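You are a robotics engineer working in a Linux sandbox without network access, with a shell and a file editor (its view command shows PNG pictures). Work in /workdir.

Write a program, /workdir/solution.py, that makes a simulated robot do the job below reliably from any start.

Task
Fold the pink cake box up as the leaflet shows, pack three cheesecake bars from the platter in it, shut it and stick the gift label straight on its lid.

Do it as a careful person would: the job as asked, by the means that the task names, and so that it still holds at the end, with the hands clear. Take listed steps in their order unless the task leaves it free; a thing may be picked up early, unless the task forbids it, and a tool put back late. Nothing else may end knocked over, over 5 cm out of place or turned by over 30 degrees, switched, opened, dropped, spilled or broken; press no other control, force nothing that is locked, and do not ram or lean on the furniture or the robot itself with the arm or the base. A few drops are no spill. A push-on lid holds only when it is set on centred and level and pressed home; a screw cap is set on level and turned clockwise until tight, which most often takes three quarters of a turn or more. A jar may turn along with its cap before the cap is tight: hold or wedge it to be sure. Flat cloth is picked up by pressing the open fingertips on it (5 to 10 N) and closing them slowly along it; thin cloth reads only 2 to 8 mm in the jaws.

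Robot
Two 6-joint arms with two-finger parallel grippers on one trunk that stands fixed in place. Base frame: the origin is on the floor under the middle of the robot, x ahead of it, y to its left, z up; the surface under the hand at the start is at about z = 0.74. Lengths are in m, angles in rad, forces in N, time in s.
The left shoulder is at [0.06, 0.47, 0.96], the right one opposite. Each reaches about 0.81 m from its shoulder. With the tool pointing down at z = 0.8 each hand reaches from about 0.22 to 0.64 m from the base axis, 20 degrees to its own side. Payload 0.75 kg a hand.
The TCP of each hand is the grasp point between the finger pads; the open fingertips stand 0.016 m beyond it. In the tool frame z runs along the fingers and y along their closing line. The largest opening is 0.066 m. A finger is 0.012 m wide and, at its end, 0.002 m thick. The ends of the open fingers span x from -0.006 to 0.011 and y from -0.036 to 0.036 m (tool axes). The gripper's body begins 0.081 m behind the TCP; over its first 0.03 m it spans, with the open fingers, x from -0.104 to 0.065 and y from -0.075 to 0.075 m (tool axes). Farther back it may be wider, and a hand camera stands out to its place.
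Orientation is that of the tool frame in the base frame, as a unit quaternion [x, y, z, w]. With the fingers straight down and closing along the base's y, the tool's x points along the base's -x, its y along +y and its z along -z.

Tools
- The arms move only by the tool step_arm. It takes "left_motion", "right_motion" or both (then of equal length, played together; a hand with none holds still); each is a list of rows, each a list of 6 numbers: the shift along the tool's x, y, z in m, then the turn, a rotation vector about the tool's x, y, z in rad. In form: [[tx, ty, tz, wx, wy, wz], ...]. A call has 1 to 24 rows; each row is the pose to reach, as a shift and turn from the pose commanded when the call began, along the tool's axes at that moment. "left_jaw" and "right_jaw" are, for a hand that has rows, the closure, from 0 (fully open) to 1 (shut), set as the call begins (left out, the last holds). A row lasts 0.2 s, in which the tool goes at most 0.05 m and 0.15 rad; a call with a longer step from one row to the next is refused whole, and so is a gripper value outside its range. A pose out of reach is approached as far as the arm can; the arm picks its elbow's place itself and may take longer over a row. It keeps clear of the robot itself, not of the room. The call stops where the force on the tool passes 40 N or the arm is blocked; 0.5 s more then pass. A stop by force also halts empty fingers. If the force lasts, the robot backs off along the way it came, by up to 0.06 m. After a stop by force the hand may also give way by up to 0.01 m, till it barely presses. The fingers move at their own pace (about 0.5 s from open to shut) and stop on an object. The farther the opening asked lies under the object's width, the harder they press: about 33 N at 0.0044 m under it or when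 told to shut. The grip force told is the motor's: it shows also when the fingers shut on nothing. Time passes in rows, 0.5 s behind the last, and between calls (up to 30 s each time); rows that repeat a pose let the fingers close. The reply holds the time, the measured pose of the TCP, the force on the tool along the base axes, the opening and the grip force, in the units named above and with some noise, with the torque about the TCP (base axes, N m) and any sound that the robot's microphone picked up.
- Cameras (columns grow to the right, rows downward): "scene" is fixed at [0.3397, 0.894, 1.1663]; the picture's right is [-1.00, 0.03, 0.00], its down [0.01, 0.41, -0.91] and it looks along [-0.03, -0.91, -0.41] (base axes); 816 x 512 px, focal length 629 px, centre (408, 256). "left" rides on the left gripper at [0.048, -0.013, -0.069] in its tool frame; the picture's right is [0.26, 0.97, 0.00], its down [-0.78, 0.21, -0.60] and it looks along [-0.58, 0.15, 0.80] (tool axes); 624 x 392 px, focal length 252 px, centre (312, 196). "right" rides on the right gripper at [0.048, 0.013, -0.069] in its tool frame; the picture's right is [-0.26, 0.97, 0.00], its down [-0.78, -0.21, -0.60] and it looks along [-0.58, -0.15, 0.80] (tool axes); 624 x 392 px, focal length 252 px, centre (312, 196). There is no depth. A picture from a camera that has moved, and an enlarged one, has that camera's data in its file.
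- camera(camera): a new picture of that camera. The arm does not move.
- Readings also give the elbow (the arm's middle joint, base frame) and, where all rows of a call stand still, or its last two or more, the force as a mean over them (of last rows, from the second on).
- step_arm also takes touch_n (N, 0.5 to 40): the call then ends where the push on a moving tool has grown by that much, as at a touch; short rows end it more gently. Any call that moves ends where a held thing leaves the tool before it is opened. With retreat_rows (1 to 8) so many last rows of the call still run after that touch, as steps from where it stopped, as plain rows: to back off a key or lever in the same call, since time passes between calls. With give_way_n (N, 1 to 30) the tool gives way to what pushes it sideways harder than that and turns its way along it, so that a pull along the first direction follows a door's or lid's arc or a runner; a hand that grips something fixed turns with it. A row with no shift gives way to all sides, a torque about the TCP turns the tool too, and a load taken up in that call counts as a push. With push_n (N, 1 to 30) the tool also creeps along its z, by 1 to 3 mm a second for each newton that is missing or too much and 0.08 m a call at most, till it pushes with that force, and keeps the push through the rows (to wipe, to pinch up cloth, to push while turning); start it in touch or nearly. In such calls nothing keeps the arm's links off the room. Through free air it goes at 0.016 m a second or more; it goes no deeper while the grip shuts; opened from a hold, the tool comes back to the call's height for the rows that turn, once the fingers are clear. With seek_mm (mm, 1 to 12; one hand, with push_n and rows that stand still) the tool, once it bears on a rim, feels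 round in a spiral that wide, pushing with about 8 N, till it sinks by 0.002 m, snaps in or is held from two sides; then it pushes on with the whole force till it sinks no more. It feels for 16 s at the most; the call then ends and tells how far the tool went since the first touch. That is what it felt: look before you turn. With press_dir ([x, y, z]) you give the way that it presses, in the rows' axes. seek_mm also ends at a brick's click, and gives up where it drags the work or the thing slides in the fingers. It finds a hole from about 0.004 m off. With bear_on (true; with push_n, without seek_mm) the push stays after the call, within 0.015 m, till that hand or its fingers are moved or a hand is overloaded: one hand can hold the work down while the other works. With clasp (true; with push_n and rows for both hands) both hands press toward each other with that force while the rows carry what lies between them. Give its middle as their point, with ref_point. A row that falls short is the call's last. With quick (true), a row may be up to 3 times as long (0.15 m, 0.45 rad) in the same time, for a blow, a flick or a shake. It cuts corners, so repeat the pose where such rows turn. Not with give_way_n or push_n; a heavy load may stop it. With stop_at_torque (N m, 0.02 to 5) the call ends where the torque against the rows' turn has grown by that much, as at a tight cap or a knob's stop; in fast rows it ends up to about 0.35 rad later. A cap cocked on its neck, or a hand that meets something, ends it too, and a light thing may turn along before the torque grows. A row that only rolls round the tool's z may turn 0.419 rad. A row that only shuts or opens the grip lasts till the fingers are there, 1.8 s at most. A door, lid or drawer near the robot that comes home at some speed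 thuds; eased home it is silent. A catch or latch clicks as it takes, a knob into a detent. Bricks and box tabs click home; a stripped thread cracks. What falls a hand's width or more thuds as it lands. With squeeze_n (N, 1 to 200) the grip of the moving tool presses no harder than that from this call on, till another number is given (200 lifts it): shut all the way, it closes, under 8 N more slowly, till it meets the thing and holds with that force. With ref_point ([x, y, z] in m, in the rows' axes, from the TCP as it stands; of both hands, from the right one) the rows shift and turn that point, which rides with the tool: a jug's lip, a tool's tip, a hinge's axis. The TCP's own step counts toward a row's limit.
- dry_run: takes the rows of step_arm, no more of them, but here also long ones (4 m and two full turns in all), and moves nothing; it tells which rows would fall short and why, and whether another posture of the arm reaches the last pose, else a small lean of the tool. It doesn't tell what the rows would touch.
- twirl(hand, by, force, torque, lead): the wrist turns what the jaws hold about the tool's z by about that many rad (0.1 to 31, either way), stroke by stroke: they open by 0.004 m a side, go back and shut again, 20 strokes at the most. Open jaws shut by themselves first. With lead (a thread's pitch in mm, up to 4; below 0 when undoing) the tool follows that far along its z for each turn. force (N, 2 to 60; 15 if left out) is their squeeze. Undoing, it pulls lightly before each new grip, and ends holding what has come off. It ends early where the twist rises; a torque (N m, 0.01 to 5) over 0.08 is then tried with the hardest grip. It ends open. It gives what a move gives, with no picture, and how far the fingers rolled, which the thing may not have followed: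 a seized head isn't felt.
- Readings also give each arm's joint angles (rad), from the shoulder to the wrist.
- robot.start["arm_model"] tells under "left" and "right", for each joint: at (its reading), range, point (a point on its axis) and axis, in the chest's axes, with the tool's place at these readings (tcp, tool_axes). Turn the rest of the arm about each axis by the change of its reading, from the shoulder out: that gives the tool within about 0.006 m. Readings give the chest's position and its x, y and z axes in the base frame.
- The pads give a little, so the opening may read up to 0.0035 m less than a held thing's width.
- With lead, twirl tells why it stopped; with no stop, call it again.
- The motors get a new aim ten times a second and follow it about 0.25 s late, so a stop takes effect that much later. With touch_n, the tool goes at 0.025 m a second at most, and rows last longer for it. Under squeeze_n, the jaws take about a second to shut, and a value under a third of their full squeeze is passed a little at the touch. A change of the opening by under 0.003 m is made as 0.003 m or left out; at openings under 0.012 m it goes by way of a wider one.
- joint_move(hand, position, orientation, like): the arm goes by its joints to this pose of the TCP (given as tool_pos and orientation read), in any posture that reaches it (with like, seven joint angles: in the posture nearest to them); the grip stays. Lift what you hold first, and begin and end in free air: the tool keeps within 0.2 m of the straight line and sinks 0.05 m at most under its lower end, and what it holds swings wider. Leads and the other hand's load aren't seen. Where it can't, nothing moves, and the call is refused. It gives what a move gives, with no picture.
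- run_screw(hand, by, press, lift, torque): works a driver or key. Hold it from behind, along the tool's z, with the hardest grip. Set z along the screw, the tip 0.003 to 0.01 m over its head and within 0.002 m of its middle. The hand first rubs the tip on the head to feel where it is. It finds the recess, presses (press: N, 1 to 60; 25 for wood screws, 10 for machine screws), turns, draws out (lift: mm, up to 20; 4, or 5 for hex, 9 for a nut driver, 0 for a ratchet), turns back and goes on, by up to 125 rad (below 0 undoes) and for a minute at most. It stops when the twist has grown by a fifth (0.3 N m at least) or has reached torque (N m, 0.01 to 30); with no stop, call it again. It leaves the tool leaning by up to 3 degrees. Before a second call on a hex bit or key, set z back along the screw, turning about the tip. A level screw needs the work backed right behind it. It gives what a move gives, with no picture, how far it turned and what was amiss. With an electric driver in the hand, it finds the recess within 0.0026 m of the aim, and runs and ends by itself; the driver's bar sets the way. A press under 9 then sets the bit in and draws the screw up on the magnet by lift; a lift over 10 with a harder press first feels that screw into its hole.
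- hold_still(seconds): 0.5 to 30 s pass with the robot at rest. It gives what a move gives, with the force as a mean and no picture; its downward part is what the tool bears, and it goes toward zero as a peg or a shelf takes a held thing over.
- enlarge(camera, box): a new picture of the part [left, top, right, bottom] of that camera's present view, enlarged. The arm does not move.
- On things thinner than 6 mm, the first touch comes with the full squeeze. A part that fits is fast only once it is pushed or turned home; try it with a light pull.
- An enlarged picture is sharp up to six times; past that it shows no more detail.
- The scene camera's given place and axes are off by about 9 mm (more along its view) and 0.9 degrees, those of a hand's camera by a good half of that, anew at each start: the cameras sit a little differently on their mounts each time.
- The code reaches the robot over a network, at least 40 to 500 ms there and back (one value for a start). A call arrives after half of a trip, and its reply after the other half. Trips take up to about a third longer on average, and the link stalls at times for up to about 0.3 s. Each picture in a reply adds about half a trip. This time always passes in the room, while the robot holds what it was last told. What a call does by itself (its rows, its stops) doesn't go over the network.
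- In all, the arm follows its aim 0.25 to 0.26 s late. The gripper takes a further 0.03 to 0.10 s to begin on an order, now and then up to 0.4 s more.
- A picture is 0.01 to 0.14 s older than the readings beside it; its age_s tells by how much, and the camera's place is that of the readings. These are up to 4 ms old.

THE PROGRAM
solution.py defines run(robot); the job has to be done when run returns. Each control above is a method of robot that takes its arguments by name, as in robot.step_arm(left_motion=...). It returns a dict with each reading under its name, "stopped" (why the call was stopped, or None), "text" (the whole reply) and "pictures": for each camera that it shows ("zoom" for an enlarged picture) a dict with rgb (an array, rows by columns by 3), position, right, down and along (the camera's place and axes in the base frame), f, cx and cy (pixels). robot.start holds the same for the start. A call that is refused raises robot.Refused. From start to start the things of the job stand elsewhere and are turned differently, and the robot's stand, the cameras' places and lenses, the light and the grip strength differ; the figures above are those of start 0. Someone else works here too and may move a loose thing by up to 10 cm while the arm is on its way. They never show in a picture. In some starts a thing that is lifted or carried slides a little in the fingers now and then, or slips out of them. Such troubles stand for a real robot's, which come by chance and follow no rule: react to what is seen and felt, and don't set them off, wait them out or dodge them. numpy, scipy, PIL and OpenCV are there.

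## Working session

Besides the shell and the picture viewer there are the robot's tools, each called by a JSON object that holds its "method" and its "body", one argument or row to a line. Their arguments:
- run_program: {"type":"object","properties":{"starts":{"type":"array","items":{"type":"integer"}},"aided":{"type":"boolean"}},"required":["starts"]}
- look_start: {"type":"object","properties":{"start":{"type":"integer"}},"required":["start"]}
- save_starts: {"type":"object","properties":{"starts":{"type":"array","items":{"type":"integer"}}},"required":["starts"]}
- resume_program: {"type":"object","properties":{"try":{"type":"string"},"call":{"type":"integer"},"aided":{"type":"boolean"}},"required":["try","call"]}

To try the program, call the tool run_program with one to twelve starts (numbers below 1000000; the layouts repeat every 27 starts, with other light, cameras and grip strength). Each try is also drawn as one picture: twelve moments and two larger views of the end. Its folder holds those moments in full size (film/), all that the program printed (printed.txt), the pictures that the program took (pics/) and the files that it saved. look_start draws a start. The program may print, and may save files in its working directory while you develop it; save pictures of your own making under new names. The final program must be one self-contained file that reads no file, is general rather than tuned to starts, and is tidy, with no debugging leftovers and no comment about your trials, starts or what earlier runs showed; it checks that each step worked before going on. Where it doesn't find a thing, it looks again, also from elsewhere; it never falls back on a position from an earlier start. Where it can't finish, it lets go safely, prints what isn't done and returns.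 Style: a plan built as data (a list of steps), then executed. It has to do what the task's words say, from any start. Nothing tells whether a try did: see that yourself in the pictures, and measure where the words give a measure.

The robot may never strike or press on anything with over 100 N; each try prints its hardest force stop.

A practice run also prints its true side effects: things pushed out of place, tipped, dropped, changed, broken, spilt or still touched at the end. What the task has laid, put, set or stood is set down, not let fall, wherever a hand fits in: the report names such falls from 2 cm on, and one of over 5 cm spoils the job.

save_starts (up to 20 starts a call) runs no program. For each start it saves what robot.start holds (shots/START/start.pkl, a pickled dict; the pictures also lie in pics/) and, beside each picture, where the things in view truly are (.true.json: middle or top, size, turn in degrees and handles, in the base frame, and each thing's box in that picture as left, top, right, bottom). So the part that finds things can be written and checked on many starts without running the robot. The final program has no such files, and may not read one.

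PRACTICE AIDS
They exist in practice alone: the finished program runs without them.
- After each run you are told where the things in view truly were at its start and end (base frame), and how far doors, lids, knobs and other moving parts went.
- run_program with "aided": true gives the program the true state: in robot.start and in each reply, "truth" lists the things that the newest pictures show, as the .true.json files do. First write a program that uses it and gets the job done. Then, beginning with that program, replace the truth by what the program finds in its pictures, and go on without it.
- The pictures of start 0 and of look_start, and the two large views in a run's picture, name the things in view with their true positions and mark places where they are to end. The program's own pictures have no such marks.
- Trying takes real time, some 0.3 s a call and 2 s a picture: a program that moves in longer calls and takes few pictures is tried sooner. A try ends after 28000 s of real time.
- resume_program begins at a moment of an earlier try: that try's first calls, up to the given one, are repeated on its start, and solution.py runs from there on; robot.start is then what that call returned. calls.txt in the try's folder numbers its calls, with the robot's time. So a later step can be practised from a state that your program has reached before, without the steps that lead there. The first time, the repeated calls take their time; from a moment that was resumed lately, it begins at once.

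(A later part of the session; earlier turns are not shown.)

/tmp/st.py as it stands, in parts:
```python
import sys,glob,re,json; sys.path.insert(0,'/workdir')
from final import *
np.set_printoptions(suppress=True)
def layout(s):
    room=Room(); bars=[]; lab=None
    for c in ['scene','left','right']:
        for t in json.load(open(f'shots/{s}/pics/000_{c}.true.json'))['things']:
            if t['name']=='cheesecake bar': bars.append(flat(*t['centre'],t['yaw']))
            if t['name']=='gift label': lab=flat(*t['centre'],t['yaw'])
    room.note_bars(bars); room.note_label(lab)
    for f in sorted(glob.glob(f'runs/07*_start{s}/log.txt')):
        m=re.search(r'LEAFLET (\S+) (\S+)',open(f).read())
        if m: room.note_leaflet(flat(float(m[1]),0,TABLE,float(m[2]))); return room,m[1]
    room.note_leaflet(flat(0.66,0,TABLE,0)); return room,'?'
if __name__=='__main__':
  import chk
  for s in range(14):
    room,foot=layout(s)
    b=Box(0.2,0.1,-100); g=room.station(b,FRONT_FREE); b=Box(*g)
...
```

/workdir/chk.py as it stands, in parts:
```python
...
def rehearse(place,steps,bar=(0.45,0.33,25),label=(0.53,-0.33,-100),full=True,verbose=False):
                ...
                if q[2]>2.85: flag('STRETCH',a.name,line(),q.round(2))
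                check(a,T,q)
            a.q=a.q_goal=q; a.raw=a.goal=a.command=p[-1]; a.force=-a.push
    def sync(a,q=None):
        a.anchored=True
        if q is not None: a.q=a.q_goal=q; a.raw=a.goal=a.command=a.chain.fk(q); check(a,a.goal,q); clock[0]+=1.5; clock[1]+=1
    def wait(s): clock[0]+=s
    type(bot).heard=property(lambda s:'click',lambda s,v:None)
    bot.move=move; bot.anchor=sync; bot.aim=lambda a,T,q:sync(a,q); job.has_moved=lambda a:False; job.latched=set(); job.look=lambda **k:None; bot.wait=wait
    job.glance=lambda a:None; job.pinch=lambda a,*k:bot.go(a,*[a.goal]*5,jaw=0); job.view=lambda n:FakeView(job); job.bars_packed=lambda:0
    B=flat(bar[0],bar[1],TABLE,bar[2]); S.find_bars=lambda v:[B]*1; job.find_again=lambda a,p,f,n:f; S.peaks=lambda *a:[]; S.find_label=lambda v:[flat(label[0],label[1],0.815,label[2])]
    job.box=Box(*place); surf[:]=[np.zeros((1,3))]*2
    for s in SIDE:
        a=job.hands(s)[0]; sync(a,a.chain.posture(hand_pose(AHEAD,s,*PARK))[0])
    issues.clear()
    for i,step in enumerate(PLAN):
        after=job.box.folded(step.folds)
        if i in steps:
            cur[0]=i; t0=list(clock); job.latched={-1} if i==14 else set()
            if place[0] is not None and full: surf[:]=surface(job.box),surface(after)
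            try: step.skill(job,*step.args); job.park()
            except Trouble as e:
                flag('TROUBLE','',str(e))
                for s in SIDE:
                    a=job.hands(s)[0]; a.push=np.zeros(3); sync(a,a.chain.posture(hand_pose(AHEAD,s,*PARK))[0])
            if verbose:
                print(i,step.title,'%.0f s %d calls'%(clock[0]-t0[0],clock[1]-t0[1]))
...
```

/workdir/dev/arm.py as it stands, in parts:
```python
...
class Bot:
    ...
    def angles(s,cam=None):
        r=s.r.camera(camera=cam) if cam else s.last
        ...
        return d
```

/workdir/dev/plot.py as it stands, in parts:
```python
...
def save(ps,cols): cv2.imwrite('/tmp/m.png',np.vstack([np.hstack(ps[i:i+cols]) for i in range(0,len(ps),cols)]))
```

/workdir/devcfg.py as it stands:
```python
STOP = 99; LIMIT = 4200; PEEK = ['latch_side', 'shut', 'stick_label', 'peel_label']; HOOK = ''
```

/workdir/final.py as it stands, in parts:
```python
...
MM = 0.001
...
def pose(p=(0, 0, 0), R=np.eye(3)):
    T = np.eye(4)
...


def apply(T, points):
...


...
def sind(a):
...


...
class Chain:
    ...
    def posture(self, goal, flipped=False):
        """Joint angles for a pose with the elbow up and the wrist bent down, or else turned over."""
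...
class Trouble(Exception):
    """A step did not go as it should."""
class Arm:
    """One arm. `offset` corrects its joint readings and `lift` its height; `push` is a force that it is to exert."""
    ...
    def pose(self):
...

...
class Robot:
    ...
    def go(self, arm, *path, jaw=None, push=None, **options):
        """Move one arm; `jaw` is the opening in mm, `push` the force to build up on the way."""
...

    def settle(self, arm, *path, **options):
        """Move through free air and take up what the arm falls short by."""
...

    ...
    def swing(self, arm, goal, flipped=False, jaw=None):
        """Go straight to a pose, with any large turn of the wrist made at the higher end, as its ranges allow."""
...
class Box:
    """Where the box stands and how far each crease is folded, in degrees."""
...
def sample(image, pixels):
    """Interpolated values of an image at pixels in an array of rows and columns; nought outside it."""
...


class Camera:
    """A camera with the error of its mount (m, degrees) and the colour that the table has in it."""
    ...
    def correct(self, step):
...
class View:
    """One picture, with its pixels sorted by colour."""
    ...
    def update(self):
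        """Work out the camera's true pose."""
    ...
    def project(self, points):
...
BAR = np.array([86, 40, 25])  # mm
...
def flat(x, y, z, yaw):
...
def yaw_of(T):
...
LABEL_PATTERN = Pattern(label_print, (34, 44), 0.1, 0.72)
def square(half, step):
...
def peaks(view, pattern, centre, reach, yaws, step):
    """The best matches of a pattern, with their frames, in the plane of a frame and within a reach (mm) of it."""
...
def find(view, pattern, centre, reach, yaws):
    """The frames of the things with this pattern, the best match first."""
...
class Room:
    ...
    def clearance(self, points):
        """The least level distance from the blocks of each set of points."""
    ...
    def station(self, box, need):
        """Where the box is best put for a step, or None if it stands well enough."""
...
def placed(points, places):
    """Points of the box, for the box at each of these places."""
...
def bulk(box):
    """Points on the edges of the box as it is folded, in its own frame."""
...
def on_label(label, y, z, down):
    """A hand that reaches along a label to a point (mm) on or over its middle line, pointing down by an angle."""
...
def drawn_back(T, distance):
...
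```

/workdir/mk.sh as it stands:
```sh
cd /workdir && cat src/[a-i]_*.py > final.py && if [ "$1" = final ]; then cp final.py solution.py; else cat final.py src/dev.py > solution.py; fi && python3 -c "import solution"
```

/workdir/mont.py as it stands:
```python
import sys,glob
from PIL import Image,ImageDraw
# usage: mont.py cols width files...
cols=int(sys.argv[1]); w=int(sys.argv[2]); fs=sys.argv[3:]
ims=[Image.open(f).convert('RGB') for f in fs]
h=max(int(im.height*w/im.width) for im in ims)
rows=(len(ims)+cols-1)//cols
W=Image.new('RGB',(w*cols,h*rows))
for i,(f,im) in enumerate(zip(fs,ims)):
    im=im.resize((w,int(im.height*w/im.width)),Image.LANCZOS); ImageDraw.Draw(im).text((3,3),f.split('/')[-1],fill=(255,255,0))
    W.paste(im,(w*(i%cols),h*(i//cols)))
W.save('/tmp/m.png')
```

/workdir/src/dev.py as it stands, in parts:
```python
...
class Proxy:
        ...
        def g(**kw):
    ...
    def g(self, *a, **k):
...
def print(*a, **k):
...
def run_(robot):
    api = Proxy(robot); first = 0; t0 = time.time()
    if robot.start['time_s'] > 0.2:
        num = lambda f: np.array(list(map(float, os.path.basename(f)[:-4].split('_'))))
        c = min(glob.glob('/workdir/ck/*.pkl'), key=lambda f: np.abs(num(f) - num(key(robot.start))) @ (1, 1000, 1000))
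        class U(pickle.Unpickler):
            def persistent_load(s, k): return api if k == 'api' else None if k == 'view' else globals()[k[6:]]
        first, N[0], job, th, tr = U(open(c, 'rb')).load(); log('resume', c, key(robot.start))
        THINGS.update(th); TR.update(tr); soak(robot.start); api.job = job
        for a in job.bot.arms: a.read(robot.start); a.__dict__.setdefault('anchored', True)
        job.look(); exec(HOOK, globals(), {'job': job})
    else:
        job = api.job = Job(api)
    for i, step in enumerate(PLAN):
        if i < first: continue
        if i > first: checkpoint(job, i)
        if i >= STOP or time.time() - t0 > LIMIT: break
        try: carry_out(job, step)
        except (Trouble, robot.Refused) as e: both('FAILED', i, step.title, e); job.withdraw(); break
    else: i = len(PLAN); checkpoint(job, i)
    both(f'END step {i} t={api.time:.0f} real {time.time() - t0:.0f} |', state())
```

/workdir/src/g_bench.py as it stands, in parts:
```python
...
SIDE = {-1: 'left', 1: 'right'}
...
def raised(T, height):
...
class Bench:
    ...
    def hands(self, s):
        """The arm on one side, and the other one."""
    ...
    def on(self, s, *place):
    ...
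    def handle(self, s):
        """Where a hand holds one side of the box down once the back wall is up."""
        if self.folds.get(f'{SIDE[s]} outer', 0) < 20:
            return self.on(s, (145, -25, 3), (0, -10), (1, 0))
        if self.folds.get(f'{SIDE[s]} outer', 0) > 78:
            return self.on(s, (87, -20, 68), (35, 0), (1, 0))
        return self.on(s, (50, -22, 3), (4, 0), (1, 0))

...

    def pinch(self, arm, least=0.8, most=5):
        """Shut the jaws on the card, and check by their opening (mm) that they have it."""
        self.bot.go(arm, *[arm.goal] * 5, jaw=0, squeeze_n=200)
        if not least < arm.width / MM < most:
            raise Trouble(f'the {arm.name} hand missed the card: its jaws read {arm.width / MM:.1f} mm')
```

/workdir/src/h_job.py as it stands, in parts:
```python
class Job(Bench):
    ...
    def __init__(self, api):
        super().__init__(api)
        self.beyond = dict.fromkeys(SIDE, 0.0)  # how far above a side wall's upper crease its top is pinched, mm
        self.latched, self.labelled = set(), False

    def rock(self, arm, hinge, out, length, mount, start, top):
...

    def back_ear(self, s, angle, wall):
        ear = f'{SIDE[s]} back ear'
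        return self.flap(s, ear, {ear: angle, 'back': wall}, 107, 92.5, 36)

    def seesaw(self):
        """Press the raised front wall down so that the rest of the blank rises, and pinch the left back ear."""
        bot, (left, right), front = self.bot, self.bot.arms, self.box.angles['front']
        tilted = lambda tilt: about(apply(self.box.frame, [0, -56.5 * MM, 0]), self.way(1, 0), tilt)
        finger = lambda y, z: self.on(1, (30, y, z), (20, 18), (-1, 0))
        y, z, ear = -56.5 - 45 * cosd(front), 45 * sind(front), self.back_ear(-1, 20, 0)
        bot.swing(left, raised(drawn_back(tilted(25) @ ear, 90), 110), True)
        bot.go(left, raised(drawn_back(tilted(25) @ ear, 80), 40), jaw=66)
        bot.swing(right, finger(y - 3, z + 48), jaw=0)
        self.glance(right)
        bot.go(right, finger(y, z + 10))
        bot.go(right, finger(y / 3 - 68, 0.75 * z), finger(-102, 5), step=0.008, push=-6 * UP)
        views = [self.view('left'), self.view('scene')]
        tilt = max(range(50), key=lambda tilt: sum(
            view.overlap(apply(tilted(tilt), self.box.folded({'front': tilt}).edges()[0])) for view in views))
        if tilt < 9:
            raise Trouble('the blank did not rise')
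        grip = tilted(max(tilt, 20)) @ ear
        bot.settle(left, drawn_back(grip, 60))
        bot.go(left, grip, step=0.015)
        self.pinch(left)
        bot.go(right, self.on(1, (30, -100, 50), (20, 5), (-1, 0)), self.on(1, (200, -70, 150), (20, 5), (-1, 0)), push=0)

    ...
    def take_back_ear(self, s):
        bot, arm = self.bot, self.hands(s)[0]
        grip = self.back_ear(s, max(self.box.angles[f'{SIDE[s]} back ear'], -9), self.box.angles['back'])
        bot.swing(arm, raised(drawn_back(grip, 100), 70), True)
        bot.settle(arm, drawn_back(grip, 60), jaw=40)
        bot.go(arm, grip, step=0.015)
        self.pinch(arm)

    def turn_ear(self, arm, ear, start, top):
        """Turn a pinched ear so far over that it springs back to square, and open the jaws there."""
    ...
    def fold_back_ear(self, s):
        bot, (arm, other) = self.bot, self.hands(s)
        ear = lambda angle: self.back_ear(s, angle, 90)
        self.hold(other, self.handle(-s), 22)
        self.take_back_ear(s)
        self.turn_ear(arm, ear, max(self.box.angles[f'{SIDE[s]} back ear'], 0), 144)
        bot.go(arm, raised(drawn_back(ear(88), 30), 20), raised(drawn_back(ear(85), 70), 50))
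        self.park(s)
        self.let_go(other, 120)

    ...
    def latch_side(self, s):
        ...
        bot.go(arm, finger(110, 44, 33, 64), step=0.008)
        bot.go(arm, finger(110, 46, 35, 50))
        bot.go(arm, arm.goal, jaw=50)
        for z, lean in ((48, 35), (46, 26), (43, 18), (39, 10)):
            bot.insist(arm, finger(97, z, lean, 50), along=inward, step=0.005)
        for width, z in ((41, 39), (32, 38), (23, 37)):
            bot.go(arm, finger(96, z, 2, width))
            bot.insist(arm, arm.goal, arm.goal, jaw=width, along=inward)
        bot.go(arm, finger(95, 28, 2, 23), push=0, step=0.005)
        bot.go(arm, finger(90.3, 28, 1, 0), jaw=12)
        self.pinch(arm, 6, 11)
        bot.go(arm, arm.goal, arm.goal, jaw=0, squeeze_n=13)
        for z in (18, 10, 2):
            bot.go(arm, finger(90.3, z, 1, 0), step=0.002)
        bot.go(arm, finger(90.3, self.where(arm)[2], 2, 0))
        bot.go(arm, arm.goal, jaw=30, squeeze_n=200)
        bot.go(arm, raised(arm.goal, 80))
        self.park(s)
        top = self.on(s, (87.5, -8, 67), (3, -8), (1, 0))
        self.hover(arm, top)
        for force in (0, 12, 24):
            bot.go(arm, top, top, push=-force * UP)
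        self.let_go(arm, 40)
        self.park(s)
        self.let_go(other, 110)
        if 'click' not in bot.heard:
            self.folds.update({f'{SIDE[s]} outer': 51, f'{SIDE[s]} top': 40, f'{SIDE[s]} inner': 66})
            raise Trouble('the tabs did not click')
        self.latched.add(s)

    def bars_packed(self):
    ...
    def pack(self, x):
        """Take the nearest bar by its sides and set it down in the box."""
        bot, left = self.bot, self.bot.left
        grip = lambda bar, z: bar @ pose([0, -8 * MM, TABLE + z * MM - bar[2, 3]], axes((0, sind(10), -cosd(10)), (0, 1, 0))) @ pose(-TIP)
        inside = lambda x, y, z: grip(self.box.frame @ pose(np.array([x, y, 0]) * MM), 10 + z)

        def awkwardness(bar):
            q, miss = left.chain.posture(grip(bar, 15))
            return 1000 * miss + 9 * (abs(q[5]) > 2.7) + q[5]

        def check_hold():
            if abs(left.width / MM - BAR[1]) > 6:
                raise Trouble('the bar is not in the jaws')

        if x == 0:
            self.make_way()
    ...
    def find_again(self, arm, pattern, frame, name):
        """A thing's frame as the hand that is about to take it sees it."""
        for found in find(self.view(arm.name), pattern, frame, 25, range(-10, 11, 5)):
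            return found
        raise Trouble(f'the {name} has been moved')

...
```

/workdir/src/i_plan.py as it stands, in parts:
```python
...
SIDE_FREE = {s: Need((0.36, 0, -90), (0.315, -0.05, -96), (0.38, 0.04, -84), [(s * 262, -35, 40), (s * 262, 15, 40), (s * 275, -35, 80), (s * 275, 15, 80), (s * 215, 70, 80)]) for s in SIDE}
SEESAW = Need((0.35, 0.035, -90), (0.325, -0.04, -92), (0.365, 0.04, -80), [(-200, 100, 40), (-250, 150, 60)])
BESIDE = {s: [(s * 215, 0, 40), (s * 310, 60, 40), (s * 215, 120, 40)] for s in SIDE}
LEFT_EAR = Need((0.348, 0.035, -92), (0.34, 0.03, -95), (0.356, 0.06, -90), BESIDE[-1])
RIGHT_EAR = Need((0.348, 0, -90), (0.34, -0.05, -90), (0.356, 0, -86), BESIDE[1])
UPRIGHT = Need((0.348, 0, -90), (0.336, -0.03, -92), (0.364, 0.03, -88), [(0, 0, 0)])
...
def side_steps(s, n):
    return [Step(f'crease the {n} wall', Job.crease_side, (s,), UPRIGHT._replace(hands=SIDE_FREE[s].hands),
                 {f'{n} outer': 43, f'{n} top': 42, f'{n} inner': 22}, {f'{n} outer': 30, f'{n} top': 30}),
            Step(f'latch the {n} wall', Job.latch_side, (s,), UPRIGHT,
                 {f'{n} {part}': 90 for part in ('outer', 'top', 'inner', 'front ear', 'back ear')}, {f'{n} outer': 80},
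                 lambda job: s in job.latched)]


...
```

View /tmp/m.png

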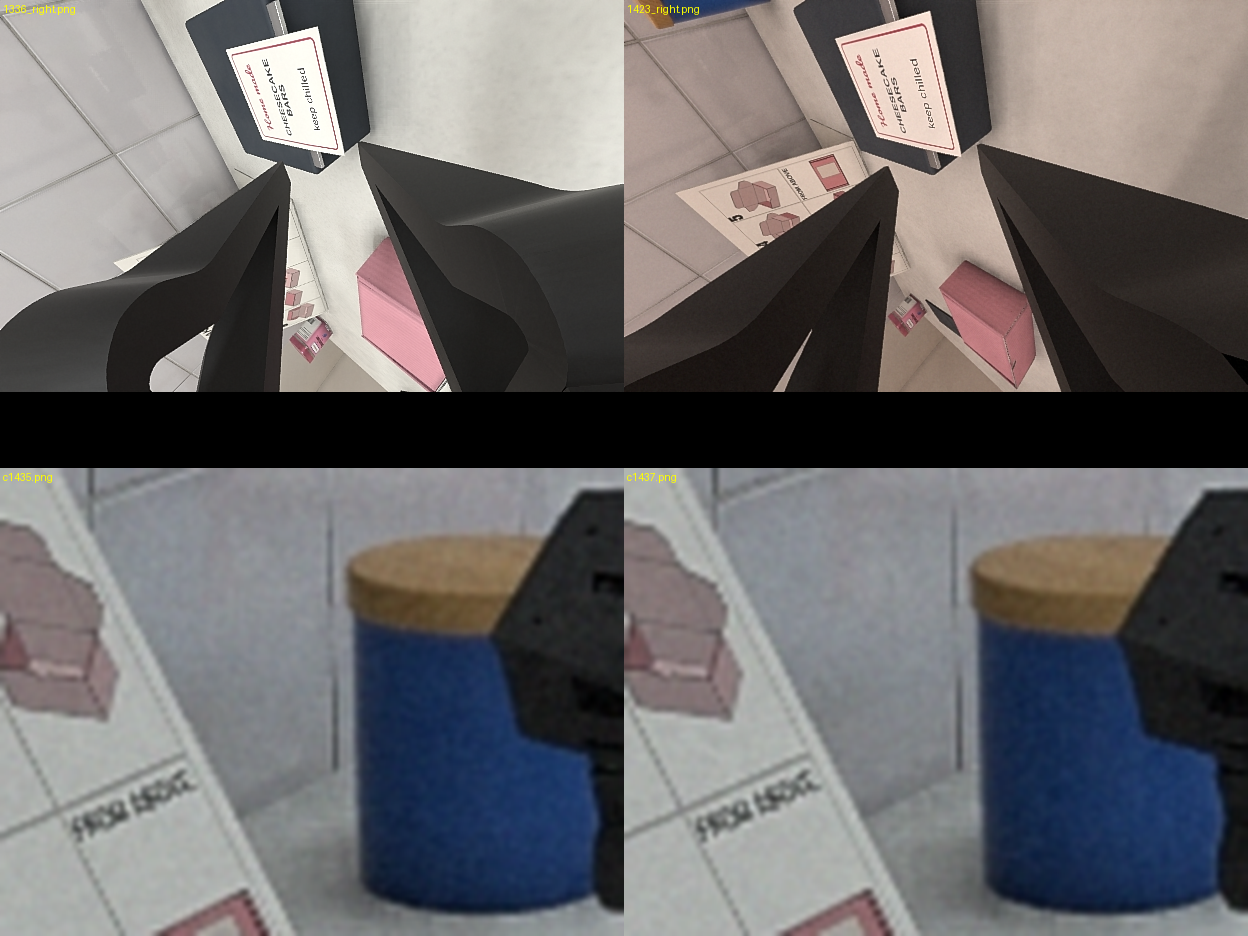

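```bash
cd /workdir && cat > /tmp/again.py <<'E'
import sys,json,pickle,glob; sys.path.insert(0,'/workdir')
from final import *
from PIL import Image
np.set_printoptions(suppress=True,linewidth=200)
def load(run,name):
    j=json.load(open(f'runs/{run}/pics/{name}.json')); return j
def view(run,name,label,down=45,back=70):
    s=int(run.split('start')[1]); st=pickle.load(open(f'shots/{s}/start.pkl','rb'))
    j=load(run,name); arm=Arm('right',st); cam=Camera('right',arm)
    lk=pickle.load(open(sorted(glob.glob(f'runs/{run}/look*.pkl'))[-1],'rb')); e,cam.white=lk[6]['right']; cam.correct(e)
    q=arm.chain.posture(drawn_back(on_label(label,-33,0,down),back))[0]-arm.offset
    pic=dict(j); pic['rgb']=np.array(Image.open(f'runs/{run}/pics/{name}.png').convert('RGB'))
    return View(cam,pic,q)
if __name__=='__main__':
  print(load('084_start4','1336_right'))
  for run,name,l in (('084_start4','1336_right',flat(.4805,-.268,.815,-87.5)),('084_start6','1423_right',flat(.4172,-.3714,.815,-85.5))):
    v=view(run,name,l); P=LABEL_PATTERN._replace(least=0.3)
    pk=peaks(v,P,l,25,range(-10,11,5),2.5)[:2]; print([(round(float(s),2),f[:2,3].round(4)) for s,f in pk])
    for dz in (-8,-4,0,4,8):
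        r=peaks(v,P,pose([0,0,dz*MM])@pk[0][1],12,np.arange(-4,4.1,0.5),0.5)[0]; print(dz,round(float(r[0]),3),r[1][:2,3].round(4),round(yaw_of(r[1]),1))
    sp=square((60,70),0.25); im=sample(np.clip(v.blush/0.1,-.2,1),v.project(apply(pk[0][1],sp*MM))); rgb=sample(v.rgb,v.project(apply(pk[0][1],sp*MM)))
    Image.fromarray(np.hstack([np.dstack([(im+.2)*210]*3),np.clip(rgb*180,0,255)]).astype(np.uint8)).save(f'/tmp/r{run}.png')
E
python3 /tmp/again.py; python3 mont.py 2 816 /tmp/r084_start4.png /tmp/r084_start6.png runs/084_start6/pics/1435_scene.png runs/084_start6/film/05_2200s.png
```

```text
{'position': [0.3303, -0.311, 0.9149], 'right': [-0.7032, 0.184, -0.6867], 'down': [-0.3555, 0.7454, 0.5638], 'along': [0.6157, 0.6407, -0.4587], 'f': 252.4, 'cx': 312.0, 'cy': 196.0, 'age_s': 0.127}
[(0.59, array([ 0.4831, -0.2704])), (0.5, array([ 0.4831, -0.2656]))]
-8 0.616 [ 0.495  -0.2613] -89.5
-4 0.713 [ 0.4903 -0.2641] -87.5
0 0.71 [ 0.484  -0.2683] -87.0
4 0.764 [ 0.4766 -0.2702] -87.0
8 0.59 [ 0.4712 -0.2719] -87.5
[(0.63, array([ 0.4222, -0.371 ])), (0.54, array([ 0.4222, -0.3714]))]
-8 0.601 [ 0.4343 -0.3716] -85.5
-4 0.726 [ 0.429 -0.368] -86.0
0 0.744 [ 0.4213 -0.3726] -85.5
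4 0.748 [ 0.4144 -0.3746] -85.5
8 0.351 [ 0.4103 -0.3762] -89.0
```

View /tmp/m.png

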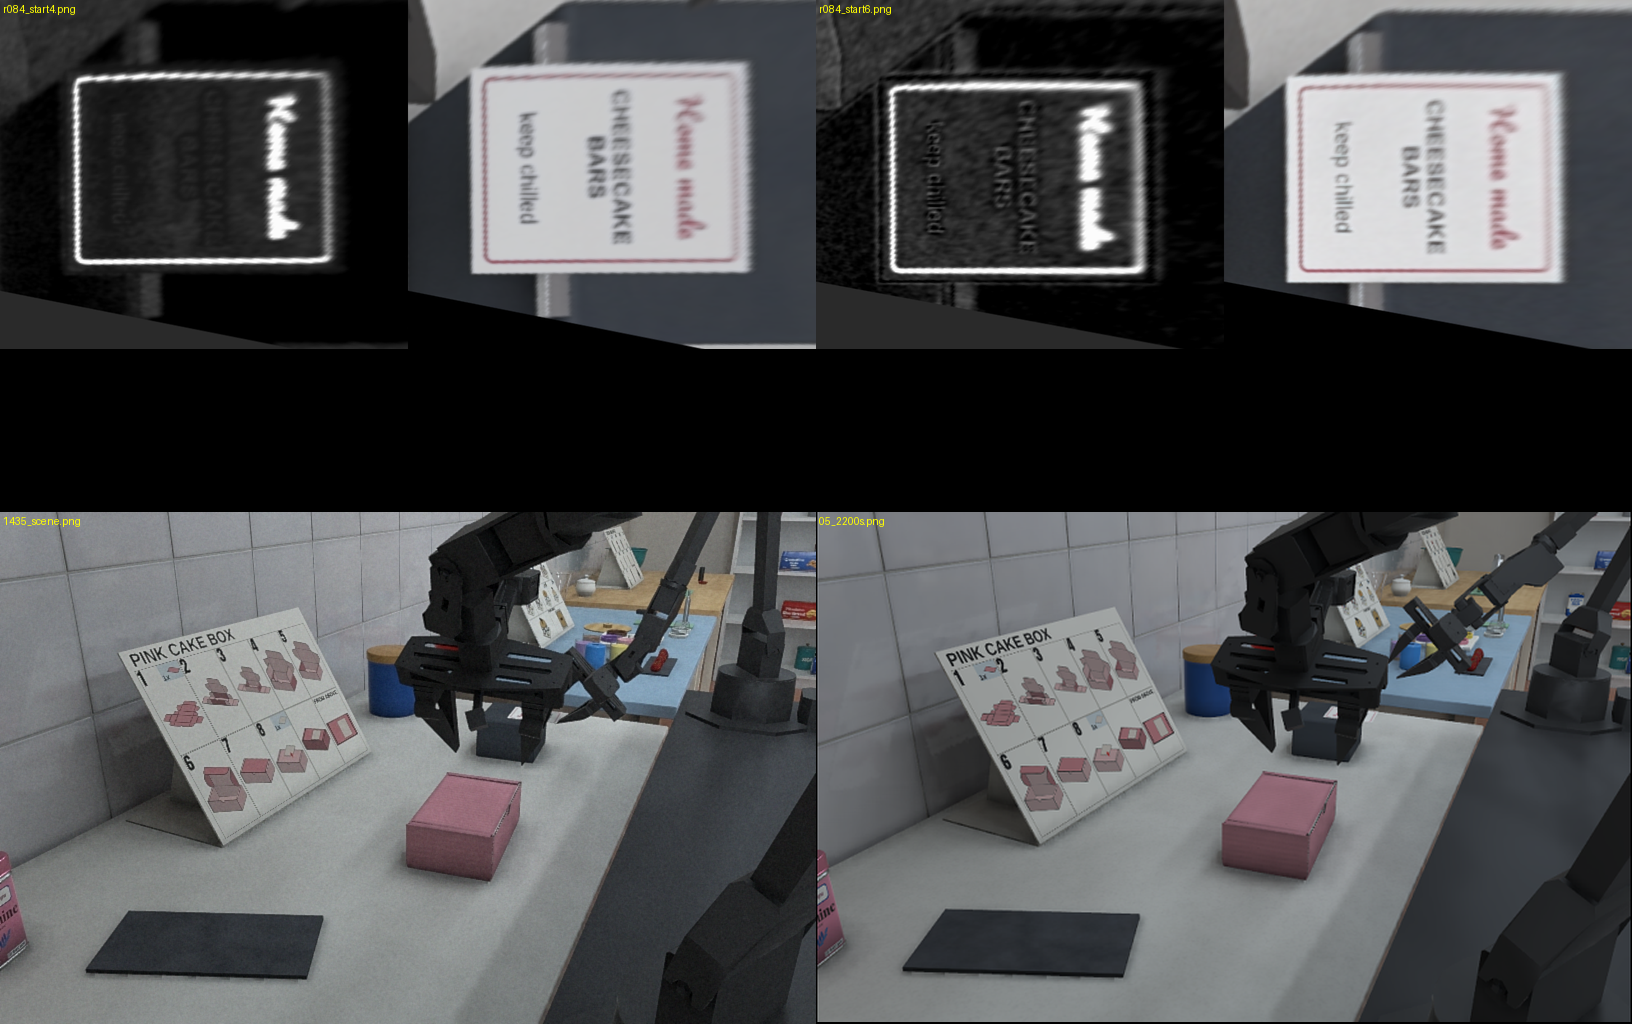

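```bash
cd /workdir && for s in 5 7 8 11; do echo "--- $s"; grep -E "peel_label:154[3-6]|stick_label:15(6[0-9]|7[0-3])" runs/084_start$s/log.txt | grep step | grep -v "park\|hover\|label_over" | sed 's/<carry_out:[0-9]*//; s/<stick_label:1558//' | cut -c1-100 | head -$([ $s = 5 ] && echo 16 || echo 5); done; grep -n "def peel_label" -A12 final.py | head -3; grep -h "^LIFT right" runs/084_start6/log.txt | tail -3
```

```text
--- 5
  1349 step peel_label:1543 R[342.2 106.1  74.8] F[ 1 -2  1] w28.1
  1351 step peel_label:1544 R[344.  110.5  87.2] F[  4 -10  16] w0.1
  1353 step peel_label:1545 R[345.7 109.2 139. ] F[ 1  1 -2] w0.0
  1355 step peel_label:1546 R[344.9 110.1 174.9] F[ 0  0 -1] w0.1
  1357 step stick_label:1561 R[ 20.  -26.1 166.2] F[3 0 0] w0.0
  1359 step stick_label:1562 R[ 19.1 -21.2 126.7] F[ 1 -1  1] w0.0
  1366 step stick_label:1565 R[ 22.  -29.4  76.1] F[1 0 2] w0.0
  1370 step hold:1059<stick_label:1566 L[14.4 18.8 69. ] F[-2  0  2] w0.0
  1372 step hold:1060<stick_label:1566 L[14.8 18.8 68.8] F[ 0  1 12] w0.0
  1374 step stick_label:1567 R[ 22.2 -28.6  76.9] F[ 1  0 -1] w12.0
  1376 step stick_label:1568 R[ 16.7 -68.9  68.4] F[-2  2 -2] w12.0
  1378 step stick_label:1569 R[ 20.6 -62.1 123. ] F[ 0  0 -2] w12.0
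  1382 step let_go:1073<stick_label:1571 L[14.9 17.6 67.4] F[-1  0  1] w0.0
  1384 step let_go:1074<stick_label:1571 L[15.1 18.2 79.4] F[ 0 -1 -1] w0.0
--- 7
  1284 step peel_label:1543 R[287.8 157.8  73.1] F[ 2 -3  1] w27.9
  1286 step peel_label:1543 R[286.7 159.9  74.4] F[ 1 -2  0] w27.9
  1288 step peel_label:1544 R[288.7 164.7  87.7] F[ 2 -8 12] w0.0
  1290 step peel_label:1545 R[289.3 163.6 139.9] F[-1  1 -1] w0.0
  1292 step peel_label:1546 R[288.8 164.  172.5] F[ 0  0 -2] w0.0
--- 8
  1453 step peel_label:1543 R[365.7  79.8  73.3] F[ 0 -2  2] w28.1
  1455 step peel_label:1543 R[366.6  82.7  74.3] F[ 1 -2  1] w28.1
  1457 step peel_label:1544 R[366.   89.7  88.5] F[  1 -10  15] w0.0
  1459 step peel_label:1545 R[365.   86.2 140.5] F[ 1  0 -1] w0.0
  1461 step peel_label:1546 R[365.6  86.5 175.7] F[ 0  0 -1] w0.0
--- 11
  1375 step peel_label:1543 R[417.1 -20.2  74. ] F[ 2 -2  1] w28.1
  1377 step peel_label:1544 R[417.  -13.9  86.4] F[  3 -15  30] w0.0
  1379 step peel_label:1545 R[417.5 -15.  140.1] F[ 0 -1 -2] w0.0
  1381 step peel_label:1546 R[417.3 -14.7 175.1] F[ 1  1 -3] w0.0
  1383 step stick_label:1561 R[ 18.8 -26.5 165.4] F[ 3 -1  0] w0.0
1534:    def peel_label(self):
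1535-        """Pinch the end of the label that stands out from its feeder, and peel it off."""
1536-        bot, right = self.bot, self.bot.right
LIFT right 0.5
LIFT right 0.6
LIFT right 0.6
```

```bash
cd /workdir && awk '/next 24:/{f=1} f' runs/084_start5/log.txt | grep -E "drag|LOOK|hold:1060|hold:1062" | sed 's/<carry_out:[0-9]*//; s/<bring:[0-9]*//; s/<drag:[0-9]*//; s/||.*| / | /' | cut -c1-130 | head -30; for s in 4 5 6 7 8 10 11; do grep -c "^STATION" runs/084_start$s/log.txt; done | tr '\n' ' '; for s in 5 8; do grep -E "^(STATION|==)" runs/084_start$s/log.txt | awk '/^==/{printf "%s %s %s; ", $4,$6,n; n=0} /^STATION/{n++}'; echo; done
```

```text
  1234 step hold:1059 L[-85.9 -21.7  69.5] F[-1 -1  0] w0.0
  1235 step hold:1060 L[-87.5 -22.3  67.7] F[-1  0  9] w0.0
  1241 step hold:1059 R[ 86.2 -20.6  70.2] F[ 1 -2  9] w0.0
  1242 step hold:1060 R[ 86.2 -20.5  69.9] F[ 1 -2 13] w0.0
  1243 step hold:1062 R[ 86.2 -20.5  69.9] F[ 1 -2 11] w0.0
  1244 step drag:1113 L[-106.7    7.2   60.7] F[-1 -1  0] w0.0 R[84.4  9.5 70.1] F[ 2 -3  4] w0.0
  1245 step drag:1113 L[-115.5   19.5   55.3] F[ 0 -1  1] w0.0 R[79.2 26.2 67.4] F[ 3 -3  5] w0.0
  1246 step drag:1113 L[-124.6   33.3   50.5] F[-1 -2  1] w0.0 R[73.6 44.6 66.6] F[ 4 -3  9] w0.0
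  1247 step drag:1113 L[-133.7   46.3   44.8] F[-1 -2  0] w0.0 R[67.9 61.2 66.1] F[ 3 -3  8] w0.0
  1248 step drag:1117 L[-119.3   51.8   79.4] F[-1  0 -2] w0.0 R[66.9 61.8 78. ] F[ 0  0 -1] w0.0
  1249 step drag:1117 L[-118.4   52.5  149.3] F[-1  0 -1] w0.0 R[ 66.6  63.2 149.2] F[ 0  0 -1] w0.0
LOOK 1256 1801/1.00 cpu 1.2 err [55.6  5.6 15.4] RT+4 RI-4  | 0.337 -0.001 -92 tilt 0
  1263 step hold:1059 L[-87.7 -20.4  70.6] F[ 0 -1  1] w0.0
  1264 step hold:1060 L[-90.1 -22.   65.6] F[-1  1  9] w0.0
  1270 step hold:1059 R[ 87.5 -19.2  71.5] F[ 0 -1  0] w0.0
  1271 step hold:1060 R[ 87.  -20.1  69.1] F[ 1  1 11] w0.0
  1272 step drag:1113 L[-104.7    6.    59.3] F[ 0 -1  1] w0.0 R[ 79.6 -19.5  69.7] F[ 6 -3  8] w0.0
  1273 step drag:1113 L[-111.4   19.6   53.7] F[-2 -2  1] w0.0 R[ 70.1 -19.3  70.1] F[ 4 -3  9] w0.0
  1274 step drag:1113 L[-117.1   26.1   47.8] F[-2 -2  1] w0.0 R[ 66.8 -18.4  70.2] F[ 3 -3  9] w0.0
  1275 step drag:1117 L[-101.8   23.    79.9] F[ 0  0 -1] w0.0 R[ 67.2 -18.2  80.5] F[ 0  1 -1] w0.0
  1276 step drag:1117 L[-101.6   22.2  151. ] F[ 0  0 -1] w0.0 R[ 68.1 -21.2 147.7] F[-1  1 -1] w0.0
LOOK 1283 1730/0.93 cpu 1.1 err [61.2 19.5 11.7] RT+5 RI-4  | 0.337 -0.001 -92 tilt 0
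  1291 step hold:1059 L[-86.3 -21.7  72.1] F[-1  0  1] w0.0
  1292 step hold:1060 L[-90.1 -22.9  65.8] F[1 0 6] w0.0
  1293 step hold:1062 L[-90.1 -22.9  65.6] F[-1  1 10] w0.0
  1297 step hold:1059 R[ 88.4 -19.1  70. ] F[1 1 0] w0.0
  1298 step hold:1060 R[ 88.4 -20.   68.2] F[ 0  0 10] w0.0
  1299 step drag:1113 L[-102.3    5.3   61.3] F[-2 -2  1] w0.0 R[ 87.7 -20.1  68.3] F[ 4  1 11] w0.0
  1300 step drag:1113 L[-105.7   14.8   55.2] F[-1 -1  0] w0.0 R[ 87.6 -20.1  68.3] F[ 5 -1 12] w0.0
  1301 step drag:1117 L[-93.2  14.3  82.6] F[ 0  0 -1] w0.0 R[ 82.9 -23.5  78. ] F[ 0  0 -1] w0.0
8 10 9 7 7 11 8 t=53 1:raise ; t=131 2:raise 1; t=204 3:raise 1; t=281 4:raise 1; t=321 5:fold 0; t=412 6:fold 0; t=543 7:fold 1; t=676 8:fold 1; t=736 9:fold 0; t=850 10:fold 1; t=912 11:crease 0; t=991 12:latch 0; t=1131 13:crease 0; t=1208 14:latch 0; t=1342 15:pack 0; t=1398 16:pack 0; t=1444 17:pack 0; t=1504 18:fold 0; t=1570 19:turn 0; t=1639 20:turn 0; t=1706 21:fold 0; t=1777 22:fold 0; t=1848 23:shut 0; t=1917 24:stick 0; t=2224 25:end 4; 
t=49 1:raise ; t=134 2:raise 1; t=170 3:raise 0; t=257 4:raise 1; t=301 5:fold 0; t=404 6:fold 0; t=550 7:fold 1; t=698 8:fold 1; t=760 9:fold 0; t=888 10:fold 1; t=958 11:crease 0; t=1045 12:latch 0; t=1215 13:crease 0; t=1301 14:latch 0; t=1704 15:pack 0; t=1758 16:pack 0; t=1812 17:pack 0; t=1894 18:fold 0; t=1969 19:turn 0; t=2046 20:turn 0; t=2122 21:fold 0; t=2202 22:fold 0; t=2277 23:shut 0; t=2360 24:stick 0; t=2604 25:end 2; 
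```

```bash
cd /workdir && python3 - <<'E'
import sys; sys.path.insert(0,'dev'); from sub import sub
J='src/h_job.py'
sub(J,'''        bot, arm = self.bot, self.hands(s)[0]
        grip = self.back_ear(s, max(self.box.angles[f'{SIDE[s]} back ear'], -9), self.box.angles['back'])
        bot.swing(arm, raised(drawn_back(grip, 100), 70), True)
        bot.settle(arm, drawn_back(grip, 60), jaw=40)
        bot.go(arm, grip, step=0.015)
        self.pinch(arm)
''','''        """Come at an ear from the front, where there is room, so that the far finger draws it on; gives its angle."""
        bot, arm, angle = self.bot, self.hands(s)[0], self.box.angles[f'{SIDE[s]} back ear']
        grip = self.back_ear(s, max(angle, 40), self.box.angles['back'])
        astride = self.back_ear(s, max(angle, 40), self.box.angles['back'], min(0, 18 - 51 * sind(40 - angle)))
        bot.swing(arm, raised(drawn_back(astride, 90), 70), True)
        bot.settle(arm, drawn_back(astride, 60), jaw=66 if angle < 30 else 40)
        bot.go(arm, drawn_back(astride, 4), grip, step=0.012)
        bot.go(arm, grip, jaw=24)
        self.pinch(arm)
        return max(angle, 40)
''')
sub(J,'''    def back_ear(self, s, angle, wall):''','''    def back_ear(self, s, angle, wall, off=0):''')
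sub(J,'''107, 92.5, 36)''','''107, 92.5, 36, off)''')
sub(J,'''        self.take_back_ear(s)
        self.turn_ear(arm, ear, max(self.box.angles[f'{SIDE[s]} back ear'], 0), 144)''','''        self.turn_ear(arm, ear, self.take_back_ear(s), 144)''')
sub(J,'''self.on(1, (30, y, z), (20, 18), (-1, 0))''','''self.on(1, (30, y, z), (20, 27), (-1, 0))''')
sub(J,'''        self.latched, self.labelled = set(), False
''','''        self.latched = dict.fromkeys(SIDE, 0)  # how often a side wall was pressed home; with a click it counts twice
        self.labelled = False
''')
sub(J,'''        bot.go(arm, finger(95, 28, 2, 23), push=0, step=0.005)
        bot.go(arm, finger(90.3, 28, 1, 0), jaw=12)
        self.pinch(arm, 6, 11)
''','''        self.folds.update({f'{SIDE[s]} outer': 51, f'{SIDE[s]} top': 45, f'{SIDE[s]} inner': 58})  # should it spring back
        for z in (28, 40):  # tabs that catch on the floor come free when the fingers rise
            bot.go(arm, arm.goal, finger(95, z, 2, 23), jaw=23, push=0, step=0.005)
            bot.go(arm, finger(90.3, z, 1, 0), jaw=12)
            bot.go(arm, *[arm.goal] * 4, jaw=0)
            if arm.width < 11 * MM:
                break
        self.check_jaws(arm, 6, 11)
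''')
sub(J,'''        if 'click' not in bot.heard:
            self.folds.update({f'{SIDE[s]} outer': 51, f'{SIDE[s]} top': 40, f'{SIDE[s]} inner': 66})
            raise Trouble('the tabs did not click')
        self.latched.add(s)
''','''        self.latched[s] += 1 + ('click' in bot.heard)
''')
sub('src/i_plan.py','lambda job: s in job.latched','lambda job: job.latched[s] >= 2')
sub('src/g_bench.py','''    def pinch(self, arm, least=0.8, most=5):
        """Shut the jaws on the card, and check by their opening (mm) that they have it."""
        self.bot.go(arm, *[arm.goal] * 5, jaw=0, squeeze_n=200)
        if not least < arm.width / MM < most:
            raise Trouble(f'the {arm.name} hand missed the card: its jaws read {arm.width / MM:.1f} mm')
''','''    def pinch(self, arm):
        """Shut the jaws on the card."""
        self.bot.go(arm, *[arm.goal] * 5, jaw=0, squeeze_n=200)
        self.check_jaws(arm, 0.8, 5)

    def check_jaws(self, arm, least, most):
        """Make sure by the jaws' opening (mm) that they hold what they should."""
        if not least < arm.width / MM < most:
            raise Trouble(f'the {arm.name} hand has no proper hold: its jaws read {arm.width / MM:.1f} mm')
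''')
sub(J,'''
        def check_hold():
            if abs(left.width / MM - BAR[1]) > 6:
                raise Trouble('the bar is not in the jaws')
''','')
sub(J,'''        inside = lambda x, y, z: grip(self.box.frame @ pose(np.array([x, y, 0]) * MM), 10 + z)
''','''        inside = lambda x, y, z: grip(self.box.frame @ pose(np.array([x, y, 0]) * MM), 10 + z)
        check_hold = lambda: self.check_jaws(left, BAR[1] - 6, BAR[1] + 6)
''')
sub(J,'''find(self.view(arm.name), pattern, frame, 25, range(-10, 11, 5))''','''find(self.view(arm.name), pattern._replace(least=0.55), frame, 25, range(-10, 11, 5))''')
sub('src/g_bench.py','''        if self.folds.get(f'{SIDE[s]} outer', 0) > 78:
''','''        if self.folds.get('lid', 0) > 83:
            return self.on(s, (66, -15, 66), (20, 0), (1, 0))
        if self.folds.get(f'{SIDE[s]} outer', 0) > 78:
''')
P='src/i_plan.py'
sub(P,'''[(-200, 100, 40), (-250, 150, 60)])''','''[(-200, 100, 40), (-240, 60, 40), (-250, 150, 60)])''')
sub(P,'''BESIDE = {s: [(s * 215, 0, 40), (s * 310, 60, 40), (s * 215, 120, 40)] for s in SIDE}''','''BESIDE = {s: [(s * 245, 8, 40), (s * 235, -55, 40), (s * 282, -25, 65), (s * 255, -75, 65), (s * 225, 75, 75)] for s in SIDE}''')
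sub(P,'''(0.356, 0, -86), BESIDE[1])''','''(0.356, 0.02, -86), BESIDE[1])''')
sub('chk.py',"job.latched=set(); ","job.check_jaws=lambda *a:None; ")
sub('chk.py',"; job.latched={-1} if i==14 else set()","")
sub('src/dev.py',"""        if i >= STOP or time.time() - t0 > LIMIT: break
""","""        if i >= STOP or time.time() - t0 > LIMIT:
            exec(globals().get('AFTER', ''), globals(), {'job': job}); break
""")
E
sh mk.sh; rm -f log.txt; python3 chk.py all 5 6 7; python3 chk.py corners 5 6 7; grep -n "dry_run" src/exp.py | head -3
cat > /tmp/st2.py <<'E'
import sys; sys.path.insert(0,'/tmp'); sys.path.insert(0,'/workdir')
from st import *
for s in range(14):
    room,foot=layout(s); out=[]
    for need,ang in ((SEESAW,{'front':46,'left inner':22,'right inner':22}),(LEFT_EAR,{'front':33,'back':85,'left inner':22,'right inner':22}),(RIGHT_EAR,{'front':33,'back':85,'left inner':22,'right inner':22,'left back ear':85})):
        b=Box(0.2,0.1,-100,ang); g=room.station(b,need); b=Box(*g,ang)
        out+=[g.round(3),room.clearance(placed(bulk(b),g)).round(3),room.clearance(placed(np.array(need.hands)*MM,g)).round(3)]
    print(s,foot,*out)
E
python3 /tmp/st2.py
```

```text
5 fold the back wall 85 s 40 calls
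6 fold the left back ear 65 s 27 calls
7 fold the right back ear 66 s 27 calls
5
      fold the back wall
6
      fold the left back ear
      [0.333, 0.023, -87.5] TRUNK:l UNREACH:l
7
      fold the right back ear
      [0.333, 0.027, -92.5] TROUBLE:
      [0.363, 0.027, -92.5] UNREACH:r
0 0.627 [  0.325   0.034 -80.   ] 0.015 0.019 [  0.343   0.03  -90.   ] 0.022 0.02 [  0.351   0.02  -86.   ] 0.013 0.013
1 0.627 [  0.325   0.034 -90.5  ] 0.016 0.056 [  0.348   0.034 -91.875] 0.047 0.067 [  0.34   0.01 -90.  ] 0.039 0.015
2 0.651 [  0.345   0.034 -90.5  ] 0.02 0.142 [  0.348   0.034 -91.875] 0.071 0.085 [  0.348   0.    -90.   ] 0.074 0.067
3 0.689 [  0.348   0.    -90.5  ] 0.02 0.021 [  0.356   0.03  -95.   ] -0.005 -0.014 [  0.351   0.    -90.   ] 0.02 0.063
4 0.641 [  0.335   0.04  -90.5  ] 0.02 0.073 [  0.348   0.034 -91.875] 0.071 0.055 [  0.344   0.    -90.   ] 0.062 0.02
5 ? [  0.342   0.029 -89.   ] 0.032 0.021 [  0.348   0.034 -91.875] 0.046 0.067 [  0.348   0.    -90.   ] 0.066 0.108
6 0.703 [  0.348   0.034 -90.5  ] 0.069 0.044 [  0.348   0.034 -91.875] 0.071 0.099 [  0.348   0.    -90.   ] 0.074 0.076
7 ? [  0.348   0.034 -90.5  ] 0.026 0.026 [  0.348   0.034 -91.875] 0.058 0.081 [  0.348   0.    -90.   ] 0.074 0.108
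8 0.725 [  0.348   0.034 -90.5  ] 0.082 0.059 [  0.348   0.034 -91.875] 0.071 0.115 [  0.348   0.    -90.   ] 0.074 0.106
9 0.703 [  0.348   0.034 -90.5  ] 0.048 0.131 [  0.348   0.034 -91.875] 0.048 0.116 [  0.348   0.015 -89.   ] 0.029 0.02
10 0.645 [  0.335   0.011 -90.5  ] 0.021 0.03 [  0.356   0.03  -95.   ] 0.009 0.006 [  0.348   0.    -90.   ] 0.035 0.034
11 0.681 [  0.348   0.017 -92.   ] 0.022 0.021 [  0.34   0.03 -90.  ] 0.008 0.006 [  0.348   0.    -90.   ] 0.039 0.095
12 0.675 [  0.348   0.017 -90.5  ] 0.019 0.02 [  0.344   0.03  -95.   ] 0.002 -0.004 [  0.348   0.    -90.   ] 0.036 0.1
13 0.621 [  0.325  -0.011 -84.5  ] 0.01 0.011 [  0.356   0.03  -95.   ] 0.003 -0.003 [  0.34    0.005 -90.   ] 0.019 0.018
```

```bash
cd /workdir; ls; wc -l src/*; cat devcfg.py; cat mk.sh
```

```text
chk.py
ck
dev
devcfg.py
final.py
lay.py
mk.sh
mont.py
pics
runs
shots
solution.py
src
start0
tr.sh
   133 src/a_kin.py
   206 src/b_arm.py
   130 src/c_model.py
   224 src/d_sight.py
   115 src/dev.py
    98 src/e_things.py
   423 src/exp.py
   100 src/f_room.py
   239 src/g_bench.py
   458 src/h_job.py
    86 src/i_plan.py
  2212 total
STOP = 99; LIMIT = 4200; PEEK = ['latch_side', 'shut', 'stick_label', 'peel_label']; HOOK = ''
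cd /workdir && cat src/[a-i]_*.py > final.py && if [ "$1" = final ]; then cp final.py solution.py; else cat final.py src/dev.py > solution.py; fi && python3 -c "import solution"
```

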